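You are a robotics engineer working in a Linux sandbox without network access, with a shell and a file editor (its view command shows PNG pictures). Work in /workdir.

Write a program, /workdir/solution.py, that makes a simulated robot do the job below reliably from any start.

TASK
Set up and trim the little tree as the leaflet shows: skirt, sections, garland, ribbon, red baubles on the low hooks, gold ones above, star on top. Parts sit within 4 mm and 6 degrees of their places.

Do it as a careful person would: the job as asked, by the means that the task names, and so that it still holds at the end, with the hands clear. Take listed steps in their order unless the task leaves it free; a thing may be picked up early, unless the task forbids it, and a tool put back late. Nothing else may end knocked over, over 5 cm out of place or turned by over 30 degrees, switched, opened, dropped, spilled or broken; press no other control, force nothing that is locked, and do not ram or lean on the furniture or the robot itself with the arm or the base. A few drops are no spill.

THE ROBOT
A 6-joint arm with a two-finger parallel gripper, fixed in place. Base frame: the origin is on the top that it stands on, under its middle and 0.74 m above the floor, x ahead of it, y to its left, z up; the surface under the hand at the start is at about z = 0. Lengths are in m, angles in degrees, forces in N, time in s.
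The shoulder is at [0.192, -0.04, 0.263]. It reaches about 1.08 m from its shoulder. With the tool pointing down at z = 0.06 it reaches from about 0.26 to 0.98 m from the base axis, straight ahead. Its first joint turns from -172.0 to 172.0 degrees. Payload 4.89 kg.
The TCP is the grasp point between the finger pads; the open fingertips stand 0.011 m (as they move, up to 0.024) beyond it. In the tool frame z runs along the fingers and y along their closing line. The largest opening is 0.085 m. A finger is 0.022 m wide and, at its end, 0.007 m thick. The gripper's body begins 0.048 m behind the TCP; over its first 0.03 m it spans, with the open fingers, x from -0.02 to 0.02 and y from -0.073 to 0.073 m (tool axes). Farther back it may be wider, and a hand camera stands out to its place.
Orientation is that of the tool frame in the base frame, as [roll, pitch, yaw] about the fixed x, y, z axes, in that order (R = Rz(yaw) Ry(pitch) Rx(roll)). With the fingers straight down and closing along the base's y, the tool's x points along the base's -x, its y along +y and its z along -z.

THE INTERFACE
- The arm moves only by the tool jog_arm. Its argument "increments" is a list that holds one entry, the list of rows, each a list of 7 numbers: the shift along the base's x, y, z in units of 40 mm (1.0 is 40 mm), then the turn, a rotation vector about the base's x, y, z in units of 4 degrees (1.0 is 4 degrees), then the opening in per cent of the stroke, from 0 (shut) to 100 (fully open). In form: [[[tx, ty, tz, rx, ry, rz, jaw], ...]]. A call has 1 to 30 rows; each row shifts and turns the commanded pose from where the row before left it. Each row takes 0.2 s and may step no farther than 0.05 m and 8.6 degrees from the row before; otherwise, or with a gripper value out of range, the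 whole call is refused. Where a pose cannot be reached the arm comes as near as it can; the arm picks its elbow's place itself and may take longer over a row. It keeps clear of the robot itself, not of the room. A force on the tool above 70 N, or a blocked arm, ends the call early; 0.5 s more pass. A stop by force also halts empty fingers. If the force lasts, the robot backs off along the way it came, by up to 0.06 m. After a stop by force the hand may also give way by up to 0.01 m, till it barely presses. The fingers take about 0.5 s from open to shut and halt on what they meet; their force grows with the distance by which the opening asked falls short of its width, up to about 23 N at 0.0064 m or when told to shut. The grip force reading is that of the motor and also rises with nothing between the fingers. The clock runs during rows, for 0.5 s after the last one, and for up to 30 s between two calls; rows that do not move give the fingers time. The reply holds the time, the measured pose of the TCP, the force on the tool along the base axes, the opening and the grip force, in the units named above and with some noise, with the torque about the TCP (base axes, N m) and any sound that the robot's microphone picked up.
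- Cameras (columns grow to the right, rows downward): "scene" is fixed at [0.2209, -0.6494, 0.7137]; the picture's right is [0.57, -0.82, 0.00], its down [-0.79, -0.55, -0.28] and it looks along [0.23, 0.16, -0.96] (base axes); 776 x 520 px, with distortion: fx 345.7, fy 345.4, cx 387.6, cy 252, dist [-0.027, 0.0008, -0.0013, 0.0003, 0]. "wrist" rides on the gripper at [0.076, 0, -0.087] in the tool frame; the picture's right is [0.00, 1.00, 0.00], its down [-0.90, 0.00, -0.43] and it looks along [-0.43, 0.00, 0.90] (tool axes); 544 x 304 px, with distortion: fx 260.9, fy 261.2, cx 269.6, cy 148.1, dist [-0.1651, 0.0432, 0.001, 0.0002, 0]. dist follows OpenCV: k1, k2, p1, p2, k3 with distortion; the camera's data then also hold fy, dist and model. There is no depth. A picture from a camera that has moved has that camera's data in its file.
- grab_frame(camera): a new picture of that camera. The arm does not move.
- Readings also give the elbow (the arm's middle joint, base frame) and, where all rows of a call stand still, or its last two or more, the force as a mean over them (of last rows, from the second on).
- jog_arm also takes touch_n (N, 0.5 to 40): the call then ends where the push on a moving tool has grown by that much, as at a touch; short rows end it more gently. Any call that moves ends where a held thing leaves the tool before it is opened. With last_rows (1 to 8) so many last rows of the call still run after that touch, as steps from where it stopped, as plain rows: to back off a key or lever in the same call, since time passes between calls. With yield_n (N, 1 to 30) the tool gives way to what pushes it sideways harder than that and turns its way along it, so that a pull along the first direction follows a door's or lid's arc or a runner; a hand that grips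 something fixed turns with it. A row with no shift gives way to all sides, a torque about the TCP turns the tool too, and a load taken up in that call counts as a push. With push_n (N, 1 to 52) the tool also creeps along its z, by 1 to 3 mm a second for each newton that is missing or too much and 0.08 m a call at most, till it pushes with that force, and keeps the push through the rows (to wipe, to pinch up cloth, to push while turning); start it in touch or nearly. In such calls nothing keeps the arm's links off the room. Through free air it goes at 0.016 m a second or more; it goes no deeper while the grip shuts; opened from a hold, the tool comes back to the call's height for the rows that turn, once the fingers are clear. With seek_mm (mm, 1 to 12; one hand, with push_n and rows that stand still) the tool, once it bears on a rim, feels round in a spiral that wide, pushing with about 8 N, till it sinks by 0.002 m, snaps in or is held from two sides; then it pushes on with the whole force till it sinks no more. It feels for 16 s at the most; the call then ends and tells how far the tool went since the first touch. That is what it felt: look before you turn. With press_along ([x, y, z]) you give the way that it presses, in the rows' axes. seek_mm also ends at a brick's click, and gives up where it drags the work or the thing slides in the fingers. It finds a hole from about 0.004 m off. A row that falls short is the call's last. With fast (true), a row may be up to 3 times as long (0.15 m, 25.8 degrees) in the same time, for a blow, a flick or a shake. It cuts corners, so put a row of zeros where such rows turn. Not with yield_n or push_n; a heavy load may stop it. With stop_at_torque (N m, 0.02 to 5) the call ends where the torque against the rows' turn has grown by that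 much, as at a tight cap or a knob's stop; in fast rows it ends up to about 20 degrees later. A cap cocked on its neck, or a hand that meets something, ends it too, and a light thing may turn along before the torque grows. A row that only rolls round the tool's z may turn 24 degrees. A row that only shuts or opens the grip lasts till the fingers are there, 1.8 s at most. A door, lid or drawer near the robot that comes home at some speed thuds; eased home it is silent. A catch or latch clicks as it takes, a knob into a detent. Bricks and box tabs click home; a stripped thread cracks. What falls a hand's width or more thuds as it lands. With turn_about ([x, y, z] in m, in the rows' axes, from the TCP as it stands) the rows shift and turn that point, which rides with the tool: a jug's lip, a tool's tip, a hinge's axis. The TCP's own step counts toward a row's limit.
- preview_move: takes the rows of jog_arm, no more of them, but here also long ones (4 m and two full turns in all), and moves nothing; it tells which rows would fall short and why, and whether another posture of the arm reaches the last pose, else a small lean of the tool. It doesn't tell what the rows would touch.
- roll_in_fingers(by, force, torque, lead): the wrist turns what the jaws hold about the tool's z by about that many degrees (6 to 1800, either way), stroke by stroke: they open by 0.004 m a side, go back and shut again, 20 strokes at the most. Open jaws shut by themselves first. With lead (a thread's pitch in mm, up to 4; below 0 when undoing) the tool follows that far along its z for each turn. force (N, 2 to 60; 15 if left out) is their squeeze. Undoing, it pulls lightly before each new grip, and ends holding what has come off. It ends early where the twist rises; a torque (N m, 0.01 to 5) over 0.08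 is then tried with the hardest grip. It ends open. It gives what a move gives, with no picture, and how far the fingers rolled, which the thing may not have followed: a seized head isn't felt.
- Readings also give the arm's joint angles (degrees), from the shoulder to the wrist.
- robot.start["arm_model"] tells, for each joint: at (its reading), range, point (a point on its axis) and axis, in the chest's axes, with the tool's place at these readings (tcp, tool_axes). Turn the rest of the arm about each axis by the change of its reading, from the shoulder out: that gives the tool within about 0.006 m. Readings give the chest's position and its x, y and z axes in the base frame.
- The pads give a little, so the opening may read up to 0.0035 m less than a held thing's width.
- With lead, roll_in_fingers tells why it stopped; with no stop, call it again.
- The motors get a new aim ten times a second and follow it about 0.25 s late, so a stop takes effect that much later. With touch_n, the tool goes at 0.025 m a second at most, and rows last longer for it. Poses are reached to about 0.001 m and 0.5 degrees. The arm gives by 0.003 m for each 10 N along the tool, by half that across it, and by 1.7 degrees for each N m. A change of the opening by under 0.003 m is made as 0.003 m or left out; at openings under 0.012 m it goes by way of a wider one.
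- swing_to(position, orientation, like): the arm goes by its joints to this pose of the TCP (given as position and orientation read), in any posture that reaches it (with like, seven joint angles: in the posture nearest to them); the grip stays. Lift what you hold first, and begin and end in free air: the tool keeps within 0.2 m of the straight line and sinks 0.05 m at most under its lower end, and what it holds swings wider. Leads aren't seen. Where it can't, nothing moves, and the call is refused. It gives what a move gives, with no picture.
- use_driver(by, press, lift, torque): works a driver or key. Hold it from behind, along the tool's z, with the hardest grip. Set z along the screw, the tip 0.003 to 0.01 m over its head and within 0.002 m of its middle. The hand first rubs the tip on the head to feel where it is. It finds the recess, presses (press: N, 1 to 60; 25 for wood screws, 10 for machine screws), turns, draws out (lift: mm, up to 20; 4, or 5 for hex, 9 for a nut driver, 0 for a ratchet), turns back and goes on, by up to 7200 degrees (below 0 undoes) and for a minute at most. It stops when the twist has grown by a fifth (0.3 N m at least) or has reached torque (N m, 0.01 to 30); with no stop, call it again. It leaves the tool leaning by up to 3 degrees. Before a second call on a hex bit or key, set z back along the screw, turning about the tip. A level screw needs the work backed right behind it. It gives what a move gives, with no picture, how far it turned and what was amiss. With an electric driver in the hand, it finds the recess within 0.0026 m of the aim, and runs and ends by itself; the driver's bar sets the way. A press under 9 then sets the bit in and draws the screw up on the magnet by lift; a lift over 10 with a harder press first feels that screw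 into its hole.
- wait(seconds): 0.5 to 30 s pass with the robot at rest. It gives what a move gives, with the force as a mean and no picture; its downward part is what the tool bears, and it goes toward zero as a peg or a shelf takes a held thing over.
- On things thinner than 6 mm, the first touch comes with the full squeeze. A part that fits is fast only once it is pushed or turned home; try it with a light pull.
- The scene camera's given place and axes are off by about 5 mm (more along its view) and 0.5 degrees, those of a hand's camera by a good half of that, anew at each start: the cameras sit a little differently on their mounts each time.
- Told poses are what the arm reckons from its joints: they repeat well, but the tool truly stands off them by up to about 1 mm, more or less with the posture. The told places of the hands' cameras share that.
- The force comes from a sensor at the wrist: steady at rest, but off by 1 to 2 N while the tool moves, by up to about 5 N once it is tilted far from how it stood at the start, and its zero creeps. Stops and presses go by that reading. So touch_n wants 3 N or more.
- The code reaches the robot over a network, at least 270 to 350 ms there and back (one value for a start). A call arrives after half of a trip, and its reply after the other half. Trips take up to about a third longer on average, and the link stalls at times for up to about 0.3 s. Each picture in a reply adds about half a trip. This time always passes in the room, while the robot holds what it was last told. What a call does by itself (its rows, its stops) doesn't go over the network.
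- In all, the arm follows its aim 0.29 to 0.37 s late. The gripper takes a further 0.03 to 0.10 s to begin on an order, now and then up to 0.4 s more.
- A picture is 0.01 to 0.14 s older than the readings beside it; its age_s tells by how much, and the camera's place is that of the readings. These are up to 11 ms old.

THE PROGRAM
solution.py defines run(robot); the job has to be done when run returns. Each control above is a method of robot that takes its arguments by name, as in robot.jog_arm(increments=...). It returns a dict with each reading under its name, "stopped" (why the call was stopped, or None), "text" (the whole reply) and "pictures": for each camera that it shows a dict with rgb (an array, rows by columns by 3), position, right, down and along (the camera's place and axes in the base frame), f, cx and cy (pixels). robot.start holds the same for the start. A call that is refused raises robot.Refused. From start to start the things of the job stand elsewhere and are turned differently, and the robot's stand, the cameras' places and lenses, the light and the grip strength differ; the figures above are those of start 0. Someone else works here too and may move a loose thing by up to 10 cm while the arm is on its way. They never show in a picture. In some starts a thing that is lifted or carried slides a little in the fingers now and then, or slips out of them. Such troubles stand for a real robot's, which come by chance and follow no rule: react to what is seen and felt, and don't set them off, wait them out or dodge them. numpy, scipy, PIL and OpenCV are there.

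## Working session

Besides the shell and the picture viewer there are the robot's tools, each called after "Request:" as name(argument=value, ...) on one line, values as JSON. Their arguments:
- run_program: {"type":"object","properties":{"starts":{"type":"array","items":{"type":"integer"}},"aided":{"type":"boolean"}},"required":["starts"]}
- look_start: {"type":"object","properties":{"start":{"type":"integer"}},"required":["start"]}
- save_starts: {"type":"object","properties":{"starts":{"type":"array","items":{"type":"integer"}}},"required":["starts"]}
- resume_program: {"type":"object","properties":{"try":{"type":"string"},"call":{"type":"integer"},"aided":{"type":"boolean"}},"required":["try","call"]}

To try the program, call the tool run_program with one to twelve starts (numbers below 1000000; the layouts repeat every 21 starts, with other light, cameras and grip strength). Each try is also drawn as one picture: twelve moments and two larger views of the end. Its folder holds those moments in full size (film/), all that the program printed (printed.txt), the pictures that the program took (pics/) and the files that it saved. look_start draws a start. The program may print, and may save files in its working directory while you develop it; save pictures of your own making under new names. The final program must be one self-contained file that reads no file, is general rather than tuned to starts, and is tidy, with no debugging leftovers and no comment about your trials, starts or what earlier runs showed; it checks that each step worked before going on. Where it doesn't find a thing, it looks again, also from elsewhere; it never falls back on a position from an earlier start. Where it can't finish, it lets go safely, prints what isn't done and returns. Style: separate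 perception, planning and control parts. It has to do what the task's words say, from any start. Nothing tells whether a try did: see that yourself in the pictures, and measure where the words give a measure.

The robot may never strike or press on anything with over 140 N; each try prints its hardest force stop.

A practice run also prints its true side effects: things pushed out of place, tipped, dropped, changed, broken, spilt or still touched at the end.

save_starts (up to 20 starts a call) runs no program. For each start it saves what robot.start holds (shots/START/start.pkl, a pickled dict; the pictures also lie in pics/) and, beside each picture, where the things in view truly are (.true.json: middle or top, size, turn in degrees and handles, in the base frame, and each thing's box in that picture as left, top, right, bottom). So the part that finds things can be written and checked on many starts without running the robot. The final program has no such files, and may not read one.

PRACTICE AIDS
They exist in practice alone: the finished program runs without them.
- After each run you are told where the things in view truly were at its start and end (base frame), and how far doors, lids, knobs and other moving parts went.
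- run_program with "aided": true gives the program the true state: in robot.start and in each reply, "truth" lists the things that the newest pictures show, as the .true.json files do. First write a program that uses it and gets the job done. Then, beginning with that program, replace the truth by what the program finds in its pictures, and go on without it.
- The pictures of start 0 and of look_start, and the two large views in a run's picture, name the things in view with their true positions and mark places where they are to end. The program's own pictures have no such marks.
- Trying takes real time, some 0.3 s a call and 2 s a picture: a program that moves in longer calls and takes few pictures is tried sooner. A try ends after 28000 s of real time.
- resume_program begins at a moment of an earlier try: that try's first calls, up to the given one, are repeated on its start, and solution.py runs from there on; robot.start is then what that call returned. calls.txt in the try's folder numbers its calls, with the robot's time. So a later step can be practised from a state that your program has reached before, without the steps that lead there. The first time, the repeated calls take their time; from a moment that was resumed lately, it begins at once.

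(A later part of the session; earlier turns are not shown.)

View /workdir/view/a.png

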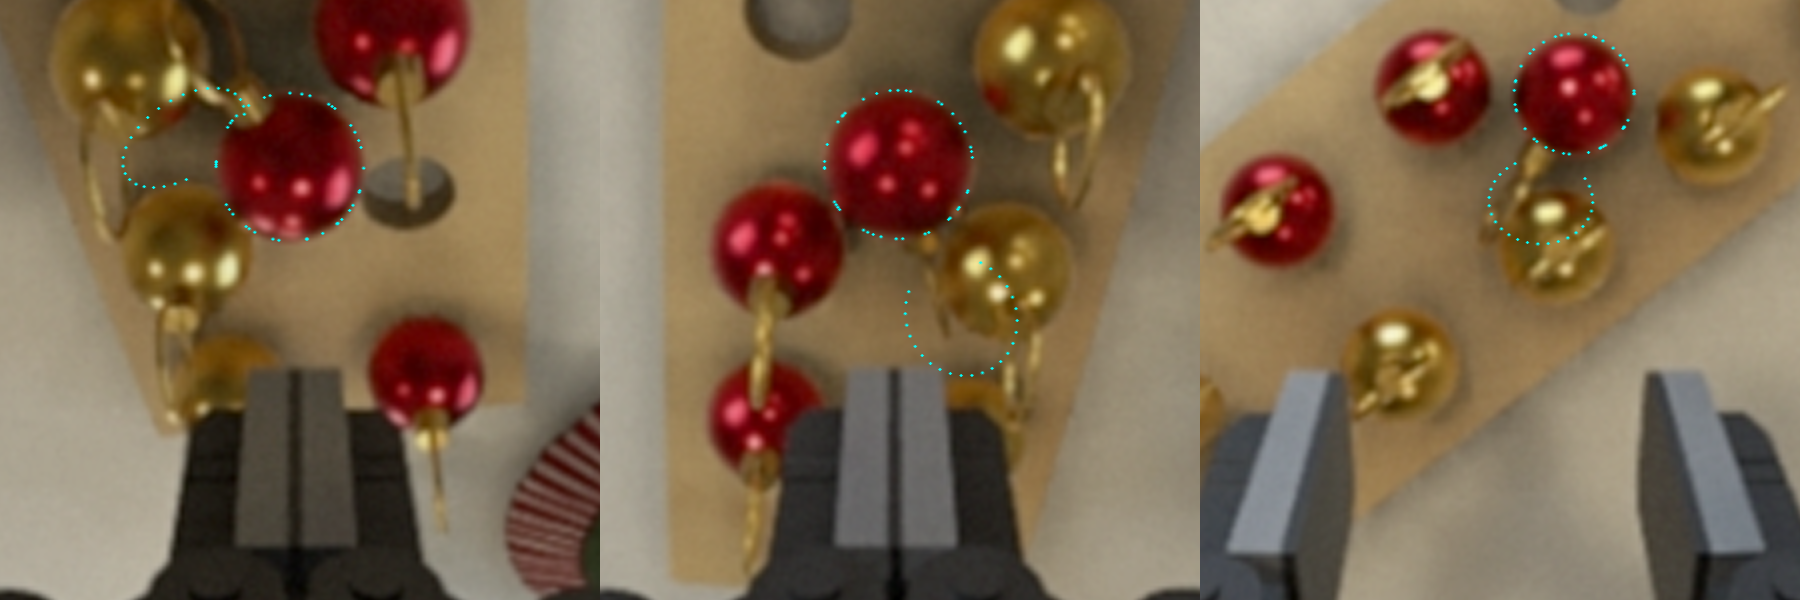

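```bash
cd /workdir; ls; wc -l src/*; cat src/00_head.py src/10_geom.py src/20_view.py
```

```text
__pycache__
dev
log.txt
pics
runs
shots
solution.py
src
start0
view
    18 src/00_head.py
   268 src/10_geom.py
   230 src/20_view.py
   105 src/22_outlines.py
   214 src/24_find.py
    37 src/26_leaflet.py
   153 src/28_scene.py
   313 src/30_plan.py
   287 src/35_grips.py
    92 src/40_arm.py
   286 src/50_worker.py
   258 src/55_job.py
  2261 total
"""Sets up and trims the little tree in the leaflet's order.

The file has four parts: the geometry of the robot and the kit, perception (wrist camera),
planning (reach and clearance) and control (the arm and the steps of the job).
Lengths are in metres and angles in degrees, in the base frame unless stated otherwise.
"""
from collections import Counter
from contextlib import suppress
from copy import copy
from dataclasses import dataclass, field, replace
from functools import cache, reduce
from itertools import compress, islice, product

import cv2
import numpy as np
from scipy import ndimage
from scipy.spatial.transform import Rotation, Slerp


# ======================================================================================
# Geometry
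# ======================================================================================

UP = np.array([0.0, 0.0, 1.0])


def heading(angle):
    """Level unit vector(s) at this angle from the x axis."""
    a = np.radians(angle)
    return np.stack([np.cos(a), np.sin(a), np.zeros_like(a)], -1)


def bearing(v):
    return float(np.degrees(np.arctan2(v[1], v[0])))


def wrap(angle, period=360.0):
    return (angle + period / 2) % period - period / 2


def unit(v):
    return v / np.linalg.norm(v, axis=-1, keepdims=True)


def spin(angle):
    """Rotation about the vertical."""
    return np.column_stack([heading(angle), heading(angle + 90), UP])


def turn(vector):
    """Rotation given as a vector in degrees."""
    return Rotation.from_rotvec(vector, degrees=True).as_matrix()


@dataclass(frozen=True)
class Frame:
    """A rigid placement. A part's frame has its origin at its foot and z along its axis."""
    p: np.ndarray
    R: np.ndarray = field(default_factory=lambda: np.eye(3))

    def __call__(self, points):
        return np.asarray(points, float) @ self.R.T + self.p

    def __matmul__(self, other):
        return Frame(self(other.p), self.R @ other.R)

    def inverse(self):
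        return Frame(-self.R.T @ self.p, self.R.T)

    def shifted(self, by):
        return Frame(self.p + by, self.R)

    def raised(self, by):
        return self.shifted(by * UP)

    def backed(self, by):
        return self.shifted(-by * self.R[:, 2])

    @property
    def yaw(self):
        return bearing(self.R[:, 0])

    @property
    def tilt(self):
        return float(np.degrees(np.arccos(np.clip(self.R[2, 2], -1, 1))))

    @property
    def on_table(self):
        return self.tilt < 0.1 and abs(self.p[2]) < 2e-4


def upright(p, yaw=0.0):
    return Frame(np.array(p, float), spin(yaw))


def turned(R):
    return Frame(np.zeros(3), R)


def stacked(frames):
    return np.array([f.p for f in frames]), np.array([f.R for f in frames])


def all_round(count):
    """Directions spread evenly over the sphere."""
    k = np.arange(count)
    z = 1 - (2 * k + 1) / count
    return np.sqrt(1 - z * z)[:, None] * heading(137.5 * k) + z[:, None] * UP


def hand_turns(yaw, lean, roll):
    return Rotation.from_euler("ZYX", np.stack([yaw, lean, roll + 180.0], -1), degrees=True).as_matrix()


def hand_pose(p, yaw, lean=0.0, roll=0.0):
    """The hand with its camera towards yaw. It leans to the camera's side if lean > 0; roll is about its x."""
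    return Frame(np.array(p, float), hand_turns(yaw, lean, roll))


def hand_angles(pose):
    """Yaw, lean and roll as hand_pose takes them."""
    lean = float(np.degrees(np.arcsin(np.clip(-pose.R[2, 0], -1, 1))))
    rest = hand_pose(pose.p, pose.yaw, lean).R.T @ pose.R
    return pose.yaw, lean, float(np.degrees(np.arctan2(rest[2, 1], rest[1, 1])))


# --- The robot ---

SHOULDER = np.array([0.06, 0.0, 0.263])          # on the first joint's axis
UPPER_ARM, FOREARM, WRIST_OFFSET, WRIST_LINK, TOOL_LENGTH = 0.425, 0.392, 0.134, 0.1, 0.242
JOINT_LOW = np.array([-154.0, -94.0, 10.0, -64.0, 18.0, -177.0])
JOINT_HIGH = np.array([64.0, 109.0, 160.0, 269.0, 150.0, 177.0])
MAST = np.array([-0.0875, -0.1667])
PLATE = upright([0.013, -0.04, 0.0845]), np.array([0.1395, 0.177, 0.0185])       # that the arm stands on: middle and half size
COLUMN = np.array([[*SHOULDER[:2], z, 0.075] for z in (0.12, 0.17, 0.22, 0.28)])
STROKE, EMPTY_GAP = 0.085, 0.0008
CAMERA_AT = np.array([0.076, 0.0, -0.087])       # in the tool frame
CAMERA_LOOKS = np.array([-0.43, 0.0, 0.903])
CAMERA_SLANT = 25.5
WORK_LOW, WORK_HIGH = np.array([-0.1, -1.15]), np.array([0.7, 0.25])     # the part of the table top that is searched


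def fingertip(gap):
    """How far the fingertips stand beyond the TCP at this opening."""
    return float(np.sqrt(0.057 ** 2 - (gap / 2 - 0.0052) ** 2) - 0.0327)


def finger_blocks(gap):
    """The corners, in the tool frame, of blocks that cover what the wrist camera sees of the fingers."""
    g, tip = gap / 2, fingertip(gap)
    pad = [(x, g + y, tip - z) for x in (-0.011, 0.011) for y, z in ((0, 0), (0.007, 0), (0, 0.038), (0.014, 0.038), (0.013, 0.012))]
    knuckle = [(x, g + y, tip - z) for x in (-0.019, 0.019) for y, z in ((0.001, 0.038), (0.013, 0.036), (0.001, 0.052), (0.013, 0.052))]
    knuckle += [(x, y, -0.062) for x in (-0.019, 0.019) for y in (0.007, 0.02)]
    lever = [(x, y, z) for x in (-0.014, 0.014) for y, z in ((g + 0.007, tip - 0.037), (g + 0.029, tip - 0.041), (0.07, -0.066 - 0.25 * g), (g + 0.007, -0.07))]
    return [np.array(block) * [1, side, 1] for block in (pad, knuckle, lever) for side in (-1, 1)]


# --- The kit ---

@dataclass(frozen=True)
class Kind:
    """outline: strokes (r0, z0, r1, z1, half thickness) revolved about the part's axis."""
    outline: tuple
    seat: float = 0.0          # height of its foot on the finished tree
    sleeve: float = 0.0        # how far it slides on to the part below
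    middle: float = 0.0        # height of its middle
    period: float = 0.0        # the turn about its axis after which it looks the same; 0 if round
    hook: float = 0.0          # radius of the hooks' notches

    @property
    def radius(self):
        return max(max(r0, r1) + thick for r0, _, r1, _, thick in self.outline)


KINDS = {
    "stand": Kind(((0.048, 0.004, 0.015, 0.018, 0.004), (0, 0.02, 0, 0.06, 0.0095), (0, 0.06, 0, 0.088, 0.0063))),
    "skirt": Kind(((0.082, 0.002, 0.018, 0.024, 0.003), (0.014, 0.026, 0.014, 0.041, 0.003)), 0.001, 0.07, 0.012),
    "large": Kind(((0.012, 0.045, 0.104, 0.008, 0.007), (0, 0.005, 0, 0.064, 0.0097),
                   (0, 0.06, 0, 0.092, 0.0063)), 0.0705, 0.025, 0.02, 90.0, 0.120),
    "garland": Kind(((0.064, 0.005, 0.064, 0.005, 0.005),), 0.104, 0.0, 0.005),
    "middle": Kind(((0.012, 0.039, 0.079, 0.008, 0.007), (0, 0.005, 0, 0.058, 0.0097),
                    (0, 0.06, 0, 0.086, 0.0063)), 0.1447, 0.025, 0.02, 90.0, 0.095),
    "ribbon": Kind(((0.050, 0.001, 0.044, 0.017, 0.0015),), 0.174, 0.0, 0.009),
    "small": Kind(((0.008, 0.05, 0.052, 0.008, 0.007), (0, 0.005, 0, 0.099, 0.005)), 0.2125, 0.025, 0.02, 360 / 13),
    "red": Kind(((0, 0.014, 0, 0.014, 0.014),), middle=0.014, period=180.0),
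    "gold": Kind(((0, 0.014, 0, 0.014, 0.014),), middle=0.014, period=180.0),
    "star": Kind(((0, 0.009, 0, 0.02, 0.009), (0, 0.03, 0, 0.06, 0.006)), 0.294, 0.022, 0.048, 180.0),
}
SECTIONS, RINGS, BAUBLES = ("large", "middle", "small"), ("garland", "ribbon"), ("red", "gold")
TRINKETS = BAUBLES + ("star",)
TIER = {"red": "large", "gold": "middle"}
HOOK_NOTCH_Z, HOOK_TIP_OUT, HOOK_TIP_Z = 0.0042, 0.014, 0.0145
BALL_RADIUS, LOOP_Z, LOOP_RADIUS = 0.014, 0.044, 0.011
BAUBLE_LYING = Frame(BALL_RADIUS * UP, turn([104, 0, 0])) @ Frame(-BALL_RADIUS * UP)
RIBBON_SLOPE = 22.0
RIBBON_INVERTED = Frame(0.018 * UP, turn([180, 0, 0]))
RING_RIM = {"garland": (0.069, 0.003), "ribbon": (0.0489, 0.007)}      # radius and height at which a fingertip can push it
STAR_FACE = Frame(0.048 * UP, turn([0, -90, 0]) @ turn([90, 0, 0]))        # at its centre, with x along the top point
STAR_FACET = np.array([0.030 * heading(0.0), 0.0143 * heading(36.0), 0.007 * UP])      # tip, inner corner and bulge, in that frame
SLEEVE_RADIUS, SLEEVE_LENGTH = 0.0088, 0.022
STAR_LYING = Frame(np.array([0.0, 0.0, 0.009]), turn([94, 0, 0]))
TRAY_HALF = np.array([0.12, 0.048, 0.005])
POCKETS = [np.array([x, y, 0.006]) for y in (-0.023, 0.023) for x in (-0.092, -0.046, 0.0, 0.046)]      # red, then gold
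TRAY_STAR = np.array([0.096, 0.0, 0.010])
LEAFLET_WIDTH, LEAFLET_HEIGHT, LEAFLET_LEAN = 0.42, 0.31, 30.0


@dataclass(eq=False)
class Part:
    name: str
    kind: str
    frame: Frame = None        # None while it is not known where it is
    seat: Frame = None         # its place in the tray's frame, while it is there
    hook: int = None           # the hook that it hangs on
    fitted: bool = False
    astray: bool = False       # it may be some way off its frame, and lie in any way

    @property
    def shape(self):
        return KINDS[self.kind]

    @property
    def middle(self):
        return self.frame(self.shape.middle * UP)


def hook_notch(section, k):
    """The notch of a section's hook, and the level direction in which the hook points."""
    return section.frame(section.shape.hook * heading(90 * k) + HOOK_NOTCH_Z * UP), heading(section.frame.yaw + 90 * k)


def hung_frame(section, k):
    """A bauble on a hook, with its y pointing inwards."""
    notch, out = hook_notch(section, k)
    return upright(notch - (LOOP_Z + 0.0085) * UP, bearing(out) + 90)


def free_pockets(baubles):
    return [pocket for pocket in POCKETS if not any(np.allclose(part.seat.p, pocket) for part in baubles)]


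@cache
def part_extras(kind):
    """Spheres round those features of a part that are not round about its axis."""
    shape = KINDS[kind]
    if shape.hook:
        wire = ((-0.008, 0.007), (0, HOOK_NOTCH_Z), (HOOK_TIP_OUT / 2, 0.0094), (HOOK_TIP_OUT, HOOK_TIP_Z))
        return [(*((shape.hook + out) * heading(a) + z * UP), 0.003) for a in (0, 90, 180, 270) for out, z in wire]
    if kind in BAUBLES:
        wire = [(LOOP_RADIUS * np.cos(a), 0, LOOP_Z + LOOP_RADIUS * np.sin(a), 0.002) for a in np.arange(8) * np.pi / 4]
        return wire + [(0, 0, LOOP_Z, 0.005)]
    if kind == "star":
        return [(*STAR_FACE(r * heading(a)), thick) for a in range(0, 360, 72) for r, thick in ((0.028, 0.002), (0.017, 0.005))]
    return []


@cache
def part_spheres(kind):
    """Spheres in a part's own frame that cover it."""
    spheres = []
    for (r0, z0, r1, z1, thick), t in product(KINDS[kind].outline, (0.0, 0.5, 1.0)):
        r, z = r0 + t * (r1 - r0), z0 + t * (z1 - z0)
        spheres += [(*(r * heading(a) + z * UP), thick) for a in np.linspace(0, 360, 1 + int(r * 200), False)]
    return np.array(spheres + part_extras(kind))


class Relief:
    """The height of whatever is uppermost on the table."""
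    CELL = 0.003

    def __init__(self, parts, tray):
        axes = [np.arange(low, high, self.CELL) for low, high in zip(WORK_LOW, WORK_HIGH)]
        points = np.stack(np.meshgrid(*axes, 0.0, indexing="ij"), -1)[:, :, 0]
        self.top = np.zeros(points.shape[:2])
        if tray is not None:
            self.top[np.all(np.abs(tray.inverse()(points)) < TRAY_HALF, -1)] = 2 * TRAY_HALF[2]
        for part in parts:
            r = np.linalg.norm((points - part.frame.p)[..., :2], axis=-1)
            for r0, z0, r1, z1, thick in part.shape.outline:
                t = np.clip((r - r0) / (r1 - r0), 0, 1) if r1 != r0 else 1.0
                height = (part.frame.p[2] + z0 + t * (z1 - z0) + thick) * (np.abs(r - r0 - t * (r1 - r0)) < thick + 0.002)
                self.top = np.maximum(self.top, height)

    def __call__(self, points):
        cells = np.clip(np.round((points[..., :2] - WORK_LOW) / self.CELL).astype(int), 0, np.subtract(self.top.shape, 1))
        return self.top[cells[..., 0], cells[..., 1]]


# ======================================================================================
# Perception
# ======================================================================================

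DARK, LIGHT, RED, GOLD = range(4)        # the colour cues of a picture


@dataclass
class Camera:
    """What is known of the wrist camera beyond its data: how it sits on its mount, and its colour cast."""
    mount: Frame = Frame(np.zeros(3))
    white: np.ndarray = None


@dataclass(frozen=True)
class Outline:
    """Points of a thing, in its own frame, at which pictures show an edge or a wire."""
    points: np.ndarray
    tangents: np.ndarray
    inward: np.ndarray     # towards the coloured side; zero where that is on the tangent's left
    blunt: np.ndarray      # sine of half the angle between the faces that meet there
    radius: np.ndarray     # of the rounded body about the point
    cue: np.ndarray
    wire: np.ndarray       # true where the body is seen as one thin line

    def __add__(self, other):
        return Outline(*map(np.concatenate, zip(vars(self).values(), vars(other).values())))

    def __getitem__(self, which):
        return Outline(*(column[which] for column in vars(self).values()))

    def moved(self, frame):
        return replace(self, points=frame(self.points), tangents=self.tangents @ frame.R.T, inward=self.inward @ frame.R.T)


def edge(points, tangents, cue, radius=0.0, inward=np.zeros(3), blunt=0.0, wire=False):
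    points, tangents, inward = np.broadcast_arrays(np.asarray(points, float), unit(np.asarray(tangents, float)), inward)
    inward = unit(inward - np.sum(inward * tangents, 1, keepdims=True) * tangents) if inward.any() else inward
    return Outline(points, tangents, inward, *(np.full(len(points), v) for v in (blunt, radius, cue, wire)))


def line(a, b, count, cue, **options):
    return edge(np.linspace(a, b, 2 * count + 1)[1::2], np.subtract(b, a), cue, **options)


def circle(r, z, count, cue, inward=(0.0, 0.0), **options):
    """A level circle; inward is given as radius and height."""
    around = np.linspace(0, 360, count, endpoint=False)
    return edge(r * heading(around) + z * UP, heading(around + 90), cue,
                inward=inward[0] * heading(around) + inward[1] * UP, **options)


def both_sides(outline):
    return outline + replace(outline, tangents=-outline.tangents)


def ball(centre, radius, count, cue):
    return edge([centre], all_round(count), cue, radius)


def around(outline, count):
    """An outline repeated evenly about the vertical."""
    return reduce(Outline.__add__, [outline.moved(turned(spin(360 * k / count))) for k in range(count)])


class View:
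    """One picture of the wrist camera."""
    CONTRAST = 0.1         # of a cue across an edge that counts as seen

    def __init__(self, picture, hand, gap, camera):
        self.data, self.hand, self.gap, self.camera = picture, hand, gap, camera
        self.told = Frame(np.array(picture["position"], float),
                          np.column_stack([picture[axis] for axis in ("right", "down", "along")]))
        self.rgb = cv2.GaussianBlur(picture["rgb"].astype(np.float32), (0, 0), 0.6)
        if camera.white is None:
            camera.white = self.table_colour()
        r, g, b = np.moveaxis(self.rgb / camera.white.astype(np.float32), 2, 0)
        light = 0.5 * np.log(r + 60)
        gold = 1.4 * (np.minimum(1.5 * g - 0.5 * r, 2.2 * r - 1.2 * g) - b - 3) / (g + b + 45)
        self.cues = np.stack([-light, light, (r - g) / (r + g + 30), np.maximum(gold, -0.05)])
        self.cues[:, self.finger_mask(gap)] = np.nan

    @property
    def eye(self):
        return self.told @ self.camera.mount

    def table_colour(self):
        """The hue of the pale, unclipped pixels, most of which show the table."""
        pixels = self.rgb.reshape(-1, 3)
        pale = pixels[(pixels.min(1) > 0.6 * pixels.max(1)) & (pixels.max(1) < 248) & (pixels.min(1) > 90)]
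        return np.median(pale / pale.mean(1, keepdims=True), 0) if len(pale) > 500 else np.ones(3)

    def finger_mask(self, gap):
        mask = np.zeros(self.rgb.shape[:2], np.uint8)
        for corners in finger_blocks(gap):
            points = (self.eye.inverse() @ self.hand)(corners)
            cv2.fillConvexPoly(mask, cv2.convexHull(np.round(self.pixels(points)).astype(np.int32)), 1)
        return cv2.dilate(mask, np.ones((3, 3), np.uint8)) > 0

    def without(self, parts):
        """The same view with the balls of these baubles blanked out."""
        mask = np.zeros(self.rgb.shape[:2], np.uint8)
        for part in parts:
            points = self.eye.inverse()(part.middle + (BALL_RADIUS + 0.002) * all_round(60))
            if points[:, 2].min() > 0.02:
                cv2.fillConvexPoly(mask, cv2.convexHull(np.round(self.pixels(points)).astype(np.int32)), 1)
        view = copy(self)
        view.cues = np.where(mask, np.nan, self.cues)
        return view

    def pixels(self, points):
        """Where points, given in the camera's frame, appear."""
        data = self.data
        k1, k2, p1, p2, k3 = data.get("dist", np.zeros(5))
        depth = np.maximum(points[..., 2], 1e-3)
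        x, y = points[..., 0] / depth, points[..., 1] / depth
        r2 = np.minimum(x * x + y * y, 3.0)
        scale = 1 + r2 * (k1 + r2 * (k2 + r2 * k3))
        u = x * scale + 2 * p1 * x * y + p2 * (r2 + 2 * x * x)
        v = y * scale + 2 * p2 * x * y + p1 * (r2 + 2 * y * y)
        return np.stack([data["f"] * u + data["cx"], data.get("fy", data["f"]) * v + data["cy"]], -1)

    def rays(self, pixels):
        """The directions, in the base frame, in which these pixels look."""
        points = np.column_stack([np.zeros((len(pixels), 2)), np.ones(len(pixels))])
        for _ in range(20):
            points[:, :2] += (pixels - self.pixels(points)) / self.data["f"]
        return unit(points) @ self.eye.R.T

    def sample(self, cue, pixels):
        """Cue values at these pixels; NaN outside the picture and on the fingers."""
        where = [np.broadcast_to(cue, pixels.shape[:-1]), pixels[..., 1], pixels[..., 0]]
        return ndimage.map_coordinates(self.cues, where, order=1, cval=np.nan)

    def contour(self, outline, p, R):
        """For placements in the camera's frame: the contour's points, their pixels, and the outward pixels per metre."""
        back = np.swapaxes(R, -1, -2)
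        points = outline.points @ back + p[..., None, :]
        out = np.cross(outline.tangents @ back, points)
        out /= np.linalg.norm(out, axis=-1, keepdims=True) + 1e-12
        facing = np.sum(out * (outline.inward @ back), -1)
        out[facing > 0] *= -1
        points = points + out * np.where(outline.wire, 0, outline.radius)[:, None]
        pixels = self.pixels(points)
        outward = (self.pixels(points + 1e-4 * out) - pixels) / 1e-4 + 1e-9
        pixels[np.abs(facing) < outline.blunt] = -1e4
        return points, pixels, outward

    def contrast(self, outline, pixels, outward, span, shifts):
        """How well the picture shows each point, compared across span pixels, at these shifts outwards."""
        normals = unit(outward)[..., None, :]
        centres = pixels[..., None, :] + shifts[:, None] * normals
        half_width = (np.linalg.norm(outward, axis=-1) * outline.radius * outline.wire)[..., None]
        across = (half_width + np.asarray(span)[..., None])[..., None] * normals
        inner, outer = (self.sample(outline.cue[:, None], centres + side * across) for side in (-1, 1))
        if not outline.wire.any():
            return inner - outer
        ridge = self.sample(outline.cue[:, None], centres) - np.maximum(inner, outer)
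        return np.where(outline.wire[:, None], ridge / np.clip(half_width / 2.5, 0.3, 1), inner - outer)

    def scores(self, outline, p, R, slack):
        """For many placements that may be off by slack: the summed likeness of the points in view, and their number."""
        eye = self.eye
        _, pixels, outward = self.contour(outline, (p - eye.p) @ eye.R, eye.R.T @ R)
        shifts = np.array([-1.2, 0.0, 1.2] if np.any(outline.wire & (outline.radius < 0.002)) else [0.0])
        contrast = self.contrast(outline, pixels, outward, 1.5 + slack * np.linalg.norm(outward, axis=-1), shifts).max(-1)
        return np.nansum(np.clip(contrast / (2 * self.CONTRAST), -0.5, 1), -1), np.isfinite(contrast).sum(-1)

    def edges(self, outline, frame, reach):
        """Seeks each point's edge across the contour of a thing placed in the camera's frame, within reach pixels."""
        points, pixels, outward = self.contour(outline, frame.p, frame.R)
        shifts = np.arange(-1.5 * reach - 1, 1.5 * reach + 1.1, 0.5)
        contrast = self.contrast(outline, pixels, outward, 1.5, shifts)
        in_view = np.isfinite(contrast[:, np.abs(shifts) <= 1.5]).all(1)
        before, peak, after = contrast[:, :-2], contrast[:, 1:-1], contrast[:, 2:]
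        merit = np.where((peak > before) & (peak >= after), peak, 0) * np.exp(-0.5 * (shifts[1:-1] / reach) ** 2)
        best = np.arange(len(points)), merit.argmax(1)
        found = in_view & (merit[best] > 0)
        before, peak, after = before[best][found], peak[best][found], after[best][found]
        shift = shifts[1:-1][best[1]][found] + 0.25 * (after - before) / (2 * peak - before - after)
        normals = unit(outward[found])
        return Edges(frame.inverse()(points[found]), pixels[found] + shift[:, None] * normals, normals,
                     np.tanh(np.maximum(peak / self.CONTRAST - 0.3, 0) / 1.5),
                     (np.eye(4)[outline.cue] * ~outline.wire[:, None])[found], int(in_view.sum()))


@dataclass(frozen=True)
class Edges:
    points: np.ndarray     # in the thing's frame
    pixels: np.ndarray     # where their edges were found
    normals: np.ndarray
    weights: np.ndarray
    bleeds: np.ndarray     # marks the cue whose bleeding across edges shifts them
    sought: int


def adjust(sightings, placements, doubt, reach, start=0.0):
    """Fits outlines to pictures.

    sightings are pairs of view and outline; placements(x) gives the frame of each in its camera.
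    doubt tells how far each unknown may be from zero. Returns the unknowns, and for each sighting
    how many points were found in their places and how many were in view.
    """
    n, bleeding = len(doubt), 0.5
    x = np.append(start / doubt, np.zeros(4))

    def misses(x):
        return np.concatenate([np.sum((view.pixels(frame(e.points)) - e.pixels) * e.normals, 1) + e.bleeds @ x[n:] * bleeding
                               for (view, _), frame, e in zip(sightings, placements(x[:n] * doubt), edges)])

    for reach in np.append(np.geomspace(max(reach, 1.5), 1.5, 4), 1.5):
        edges = [view.edges(outline, frame, reach) for (view, outline), frame in zip(sightings, placements(x[:n] * doubt))]
        miss, strength = misses(x), np.concatenate([e.weights for e in edges])
        slope = np.column_stack([(misses(x + 0.01 * axis) - miss) / 0.01 for axis in np.eye(len(x))])
        step = np.zeros(len(x))
        for scale in np.geomspace(reach, reach / 3, 5):
            weight = 2 * strength / (1 + ((miss + slope @ step) / scale) ** 2) ** 2
            normal = slope.T @ (weight[:, None] * slope) + np.eye(len(x))
            step = -np.linalg.solve(normal, slope.T @ (weight * miss) + x)
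        x = x + step
    hits = np.split(strength * (np.abs(miss + slope @ step) < 1.2), np.cumsum([len(e.weights) for e in edges])[:-1])
    counts = np.array([(hit.sum(), e.sought) for hit, e in zip(hits, edges)])
    return x[:n] * doubt, counts


def nudge(x):
    """A small displacement: three shifts and three turns."""
    return Frame(np.array(x[:3], float), turn(x[3:]))
```

```bash
cd /workdir; cat src/22_outlines.py src/24_find.py
```

```text
def hook_outline(shape):
    notch = np.array([shape.hook, 0, HOOK_NOTCH_Z])
    ends = notch + [-0.012, 0, 0.0042], np.array([shape.hook + HOOK_TIP_OUT, 0, HOOK_TIP_Z])
    return line(ends[0], notch, 5, GOLD, radius=0.0013, wire=True) + line(notch, ends[1], 7, GOLD, radius=0.0013, wire=True)


def loop_outline():
    loop = circle(LOOP_RADIUS, 0.0, 32, GOLD, radius=0.0008, wire=True).moved(Frame(LOOP_Z * UP, turn([90, 0, 0])))
    return loop[loop.points[:, 2] > 0.035]


def whole_star(facet):
    """The outline of one of the star's facets, repeated on both faces of its five points."""
    return around(facet + facet.moved(turned(turn([180, 0, 0]))), 5).moved(STAR_FACE)


def star_outline():
    """Five points with a ridge on either face, on a sleeve."""
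    tip, corner, bulge = STAR_FACET
    facet = line(tip, corner, 4, GOLD, inward=-tip, blunt=0.45) + line(tip, bulge, 4, GOLD, inward=-tip, blunt=0.85)
    sleeve = both_sides(line(0.002 * UP, 0.021 * UP, 5, GOLD, radius=0.009)) + circle(0.009, 0.0, 16, GOLD, (-1, 1), blunt=0.707)
    return whole_star(facet) + sleeve


def inside_star(points):
    x, y, z = np.moveaxis(STAR_FACE.inverse()(points), -1, 0)
    folded = np.hypot(x, y)[..., None] * heading(np.abs(wrap(np.degrees(np.arctan2(y, x)), 72))) + np.abs(z)[..., None] * UP
    sleeve = np.interp(points[..., 2], (0, SLEEVE_LENGTH, 0.036), (SLEEVE_RADIUS, SLEEVE_RADIUS, 0.004), 0, 0)
    return (folded @ np.linalg.solve(STAR_FACET, np.ones(3)) < 0.97) | (np.linalg.norm(points[..., :2], axis=-1) < 0.97 * sleeve)


def close_star_outline(eye):
    """The star as seen from close by, from this point in its frame: also the folds, which may be light on either side."""
    tip, corner, bulge = STAR_FACET
    facet = line(tip, corner, 4, LIGHT) + line(tip, bulge, 5, LIGHT) + line(corner, bulge, 2, LIGHT) + line(corner, -bulge, 1, LIGHT)
    folds = whole_star(facet) + circle(SLEEVE_RADIUS, 0.0, 24, LIGHT) + circle(SLEEVE_RADIUS, SLEEVE_LENGTH, 24, LIGHT)
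    outline = both_sides(folds) + star_outline()
    rays = outline.points[:, None] + unit(eye - outline.points)[:, None] * np.arange(0.001, 0.06, 0.001)[:, None]
    return outline[~inside_star(rays).any(1) | (outline.radius > 0)]


def tray_sides():
    """The tray's four sides, each with its upper and lower edge."""
    corners = TRAY_HALF * np.array([(1, 1, 1), (-1, 1, 1), (-1, -1, 1), (1, -1, 1), (1, 1, 1)])
    sides = [line(a + level * UP, b + level * UP, int(np.linalg.norm(b - a) / 0.014), GOLD,
                  inward=-unit((a + b) * [1, 1, 0]) - np.sign(level) * UP, blunt=0.707)
             for a, b in zip(corners, corners[1:]) for level in (-TRAY_HALF[2], TRAY_HALF[2])]
    return reduce(Outline.__add__, sides)


@cache
def outline_of(kind):
    """The outline by which a thing is measured."""
    if kind == "stand":
        return circle(0.0518, 0.005, 60, DARK, (-1, 0))
    if kind == "skirt":
        return (circle(0.064, 0.0115, 60, DARK, (-1, -0.3), blunt=0.2) + circle(0.0852, 0.003, 40, RED, (-1, 0.4), blunt=0.2)
                + circle(0.0115, 0.044, 20, DARK, (-1, 0)))
    if kind == "garland":
        return both_sides(circle(0.064, 0.005, 47, RED, radius=0.0043))
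    if kind == "ribbon":
        return (circle(0.0507, 0.0003, 50, GOLD, (-0.37, 0.93), radius=0.0009)
                + circle(0.0441, 0.0174, 50, GOLD, (0.37, -0.93), radius=0.0009))
    if kind == "small":
        tip = np.array([0.0537, 0, 0.0095])
        return around(edge([tip], heading(np.array([55.0, 90, 125])), DARK, 0.0061)
                      + both_sides(line(tip, tip - [0.002, 0, 0], 2, DARK, radius=0.0044)), 13)
    if kind in SECTIONS:
        return around(hook_outline(KINDS[kind]), 4)
    if kind in BAUBLES:
        return ball_outline(kind) + loop_outline()
    return star_outline()


def ball_outline(kind, count=40):
    return ball(BALL_RADIUS * UP, 0.97 * BALL_RADIUS, count, RED if kind == "red" else GOLD)


def trimmed_outline(section, baubles):
    """A section's hooks, with the balls of these baubles under them."""
    balls = [bulk_of(part.kind).moved(section.frame.inverse() @ hung_frame(section, part.hook)) for part in baubles]
    return reduce(Outline.__add__, balls, outline_of(section.kind))


def tray_outline(baubles):
    """The tray with these baubles in their pockets and the other pockets empty."""
    empty = circle(0.0096, 0.0096 - POCKETS[0][2], 16, DARK, (-1, 0))
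    return reduce(Outline.__add__, [empty.moved(Frame(pocket)) for pocket in free_pockets(baubles)]
                  + [bulk_of(part.kind).moved(part.seat) for part in baubles], tray_sides())


@cache
def bulk_of(kind):
    """A rougher outline by which a thing is sought."""
    if kind in SECTIONS:
        return circle({"large": 0.098, "middle": 0.074, "small": 0.047}[kind], 0.012, 37, DARK, (-1, 0))
    if kind == "garland":
        return circle(0.064, 0.005, 31, RED, radius=0.005, wire=True)
    if kind == "ribbon":
        return circle(0.048, 0.009, 31, GOLD, radius=0.006, wire=True)
    if kind in BAUBLES:
        return ball_outline(kind, 16)
    return (tray_sides() if kind == "tray" else outline_of(kind))[::2]


@dataclass(frozen=True)
class Fix:
    """Where a thing was measured, and how well."""
    frame: Frame
    hits: float            # points of its outline found in their places
    sought: float          # points in view

    @property
    def share(self):
        return self.hits / max(self.sought, 1)

    @property
    def merit(self):
        """Like the share, but a fix that rests on few points counts for less."""
        return self.hits / (self.sought + 20)


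def best_of(fixes):
    return max(fixes, key=lambda fix: fix.merit, default=None)


def doubts(x, y, z, about_x, about_y, about_z):
    """How far a placement may be off: shifts in millimetres and turns in degrees."""
    return np.maximum([x / 1000, y / 1000, z / 1000, about_x, about_y, about_z], 1e-6)


def likeness(views, outline, p, R, slack):
    """For many placements, how like the outline the pictures are there (1 at most)."""
    total, seen = np.zeros(len(p)), np.zeros(len(p))
    for view in views:
        pixels = view.pixels(view.eye.inverse()(p))
        near = np.flatnonzero(np.all(np.abs(pixels / view.rgb.shape[1::-1] - 0.5) < 0.75, 1))
        for chunk in np.array_split(near, 1 + len(near) // 2000):
            score, count = view.scores(outline, p[chunk], R[chunk], slack)
            total[chunk] += score
            seen[chunk] += count
    return total / (seen + 0.25 * len(outline.points))


def measure(views, outline, guess, doubt, pivot=None, draws=400):
    """Fits an outline near a guess that may be off by doubt, along and about the axes of the pivot."""
    pivot = pivot or guess
    local = pivot.inverse() @ guess
    trials = np.random.default_rng(0).normal(size=(draws, 6))
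    turns = turn(trials[:, 3:] * doubt[3:])
    merit = likeness(views, outline, pivot(trials[:, :3] * doubt[:3] + turns @ local.p), pivot.R @ turns @ local.R, 0.001)
    merit -= 0.004 * np.sum(trials ** 2, 1)
    fixes = []
    for start in [np.zeros(6), *trials[np.argsort(-merit)[:3]] * doubt]:
        x, counts = adjust([(view, outline) for view in views],
                           lambda x: [view.eye.inverse() @ pivot @ nudge(x) @ local for view in views], doubt, 4, start)
        hits, sought = counts.sum(0)
        fixes.append((hits - 0.5 * np.sum((x / doubt) ** 2), Fix(pivot @ nudge(x) @ local, hits, sought)))
    return max(fixes, key=lambda item: item[0])[1]


def table_grid(centre, radius, step):
    """Points at the height of the centre."""
    axis = np.arange(-radius, radius + step / 2, step)
    offsets = np.stack(np.meshgrid(axis, axis, 0.0), -1).reshape(-1, 3)
    points = centre + offsets[np.linalg.norm(offsets, axis=1) <= radius]
    return points[np.all((points[:, :2] > WORK_LOW) & (points[:, :2] < WORK_HIGH), 1)]


def placements(points, frames):
    """Each of the frames set at each of the points."""
    p, R = stacked(frames)
    return (points[None] + p[:, None]).reshape(-1, 3), np.repeat(R, len(points), 0)


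def peaks(views, outline, p, R, slack, count):
    """Those of many placements, apart from each other, at which the pictures are most like an outline."""
    merit, found = likeness(views, outline, p, R, slack), []
    while len(found) < count and merit.max(initial=0) > 0.15:
        k = merit.argmax()
        found.append(Frame(p[k], R[k]))
        merit[(np.linalg.norm(p - p[k], axis=1) < 4 * slack) & (np.sum(R * R[k], (1, 2)) > 2.5)] = 0
    return found


def best_turn(views, outline, frame, angles, radius):
    """The turn about its own axis, and the shift across it, at which a thing looks most like the pictures."""
    p, R = placements(table_grid(np.zeros(3), radius, 0.0025), [turned(spin(angle)) for angle in angles])
    return (peaks(views, outline, frame(p), frame.R @ R, 0.001, 1) + [frame])[0]


def find_tray(views, outline, centre, radius):
    fixes, poses = [], [turned(spin(yaw)) for yaw in range(0, 180, 10)]
    for frame in peaks(views, bulk_of("tray"), *placements(table_grid(centre, radius, 0.012), poses), 0.012, 3):
        frame = measure(views, bulk_of("tray"), frame, doubts(4, 4, 0, 0, 0, 5), draws=100).frame
        fixes.append(measure(views, outline, best_turn(views, outline, frame, (0, 180), 0.005), doubts(2, 2, 0, 0, 0, 2), draws=100))
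    return best_of(fixes)


def close_in(views, kind, frame, loose):
    """Measures a round part that has been roughly found. If loose, its height and tilt are in doubt too."""
    outline, period = outline_of(kind), KINDS[kind].period
    frame = measure(views, bulk_of(kind), frame, doubts(4, 4, 5 * loose, 5 * loose, 5 * loose, 0), draws=100 + 300 * loose).frame
    if period:
        frame = best_turn(views, outline, frame, np.arange(0, period, 1.5), 0.0125)
    return measure(views, outline, frame, doubts(2, 2, 3 * loose, 3 * loose, 3 * loose, 2 * bool(period)), draws=100 + 300 * loose)


def find_level(views, kind, points):
    """The best match for a round part that stands level on one of these points."""
    frames = peaks(views, bulk_of(kind), *placements(points, [turned(np.eye(3))]), 0.006, 4)
    return best_of([close_in(views, kind, frame, False) for frame in frames])


def find_propped(views, kind, points, relief):
    """The best match for a round part that lies on other things, tilted so that its middle is as low as it can be."""
    body, middle = part_spheres(kind), KINDS[kind].middle * UP
    tilts = turn([np.zeros(3)] + [tilt * heading(way) for tilt in (4, 9, 15, 22, 29, 36) for way in range(0, 360, 20)])
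    heights = []
    for R in tilts:
        offsets = (body[:, :3] - middle) @ R.T
        heights.append((relief(points[:, None] + offsets) + body[:, 3] - offsets[:, 2]).max(1))
    R = tilts[np.argmin(heights, 0)]
    p = points + np.min(heights, 0)[:, None] * UP - R @ middle
    return best_of([close_in(views, kind, frame, True) for frame in peaks(views, bulk_of(kind), p, R, 0.007, 4)])


def coloured_points(views, cue, points, lowest, relief):
    """Those points above the given ones, from lowest to just over the relief, that show a colour wherever they are in view."""
    points = (points + np.arange(lowest, 0.26, 0.007)[:, None, None] * UP).reshape(-1, 3)
    points = points[points[:, 2] < relief(points) + lowest + 0.012]
    values = np.array([view.sample(cue, view.pixels(view.eye.inverse()(points))) for view in views])
    return points[np.any(values > 0.08, 0) & (np.sum(values < 0.03, 0) <= np.sum(values > 0.08, 0))]


def find_star(views, points, relief):
    """The best match for the star, lying or standing."""
    outline, centre = outline_of("star"), STAR_FACE.p
    frames, fixes = [], []
    for rest, turns, count in ((STAR_LYING, 360, 8), (upright(np.zeros(3)), 180, 3)):
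        poses = [turned(spin(yaw)) @ rest.shifted(-rest(centre)) for yaw in range(0, turns, 12)]
        spots = coloured_points(views, GOLD, points, rest(centre)[2], relief)
        frames += peaks(views, bulk_of("star"), *placements(spots, poses), 0.003, count)
    for frame in frames:
        for doubt in (doubts(3, 3, 3, 10, 10, 6), doubts(1, 1, 1.5, 4, 4, 2)):
            fix = measure(views, outline, frame, doubt, Frame(frame(centre)))
            frame = fix.frame
        fixes.append(fix)
    return best_of(fixes)


def find_ball(views, kind, points, relief):
    """The best match for a bauble's ball, whichever way its loop points."""
    outline = ball_outline(kind)
    points = coloured_points(views, outline.cue[0], points, BALL_RADIUS, relief)
    frames = peaks(views, bulk_of(kind), *placements(points, [Frame(-BALL_RADIUS * UP)]), 0.004, 5)
    return best_of([measure(views, outline, frame, doubts(3, 3, 4, 0, 0, 0), draws=150) for frame in frames])


def find_loop(views, centre):
    """How the bauble whose ball is at this point is turned."""
    axes = all_round(3000)
    axes = axes[centre[2] + 0.04 * axes[:, 2] > -0.003]
    across = unit(np.cross(axes, UP))
    R = np.concatenate([np.stack([across, np.cross(axes, across), axes], -1) @ spin(angle) for angle in range(0, 180, 12)])
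    frames = peaks(views, loop_outline(), centre - BALL_RADIUS * R[:, :, 2], R, 0.001, 6)
    return best_of([measure(views, loop_outline(), f, doubts(0.5, 0.5, 0.5, 3, 3, 8), Frame(centre, f.R)) for f in frames])


def support(views, outline, frame):
    """How well the pictures bear out an outline in a given place."""
    _, counts = adjust([(view, outline) for view in views], lambda _: [view.eye.inverse() @ frame for view in views], np.ones(0), 1.5)
    return Fix(frame, *counts.sum(0))


def fit_held(view, kind, held, wider):
    """Fits a part in the hand near where it sat. It can slide and turn only as the pads allow."""
    part, closing, outline = view.hand @ held, view.hand.R[:, 1], outline_of(kind)
    across = unit(np.cross(closing, part.R[:, 2]))
    pivot = Frame(view.hand([0, 0, fingertip(view.gap) - 0.005]), np.column_stack([across, closing, np.cross(across, closing)]))
    if kind in BAUBLES:
        pivot, doubt = Frame(part(BALL_RADIUS * UP), pivot.R), doubts(1.4, 0.4, 1.4, 4, 4, 3)
    elif kind == "star":
        outline, doubt = close_star_outline(part.inverse()(view.eye.p)), doubts(1, 0.5, 1.5, 0.7, 4, 2 * wider)
    else:
        doubt = doubts(1.5, 0.7, 1.5, 2, 5, 2) if kind in RINGS else doubts(1.5, 0.5, 1.5, 0.7, 3, 3)
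    fix = measure([view], outline, part, doubt * [wider, 1, wider, 1, wider, 1], pivot, int(400 * wider ** 2))
    return replace(fix, frame=view.hand.inverse() @ fix.frame)


def measure_held(view, kind, held):
    """Where a part sits in the hand, given where it sat. A large slide or swing counts only if it fits clearly better."""
    near, far = (fit_held(view, kind, held, wider) for wider in (1.0, 3.0))
    if kind == "star":
        near, far = (fit_held(view, kind, fix.frame, 0.7) for fix in (near, far))
        return far if far.merit > max(1.17 * near.merit, 0.13) else near
    return far if far.hits > 2 * near.hits + 2 else near


def measure_hanging(view, kind, hung):
    """How a bauble hangs on its hook. It can lean to either side of the wire and hardly any other way."""
    return measure([view], outline_of(kind), hung, doubts(3, 1.2, 1, 1, 3, 3), hung.raised(BALL_RADIUS))


def measure_lean(view, kind, hung):
    """How far a hanging bauble leans to the side, seen from outside the tree; 0 if its loop cannot be made out."""
    outline = ball_outline(kind) if kind == "red" else ball(BALL_RADIUS * UP, BALL_RADIUS, 40, LIGHT)
    frame = measure([view], outline, hung, doubts(3, 2, 2, 0, 0, 0)).frame
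    fix = measure([view], loop_outline(), frame, doubts(0, 1.5, 1.5, 2, 5, 4), frame.raised(BALL_RADIUS))
    return float(np.degrees(np.arcsin((hung.inverse() @ fix.frame).R[0, 2]))) * (fix.share > 0.15)


def measure_section(views, outline, frame):
    """A section on the tree, where it is free to turn. A large turn counts only if it fits clearly better."""
    near = measure(views, outline, frame, doubts(1.5, 1.5, 0.7, 0, 0, 1.5))
    far = measure(views, outline, frame, doubts(1.5, 1.5, 0.7, 0, 0, 20), draws=3000)
    return far if far.hits > 1.3 * near.hits + 1 else near
```

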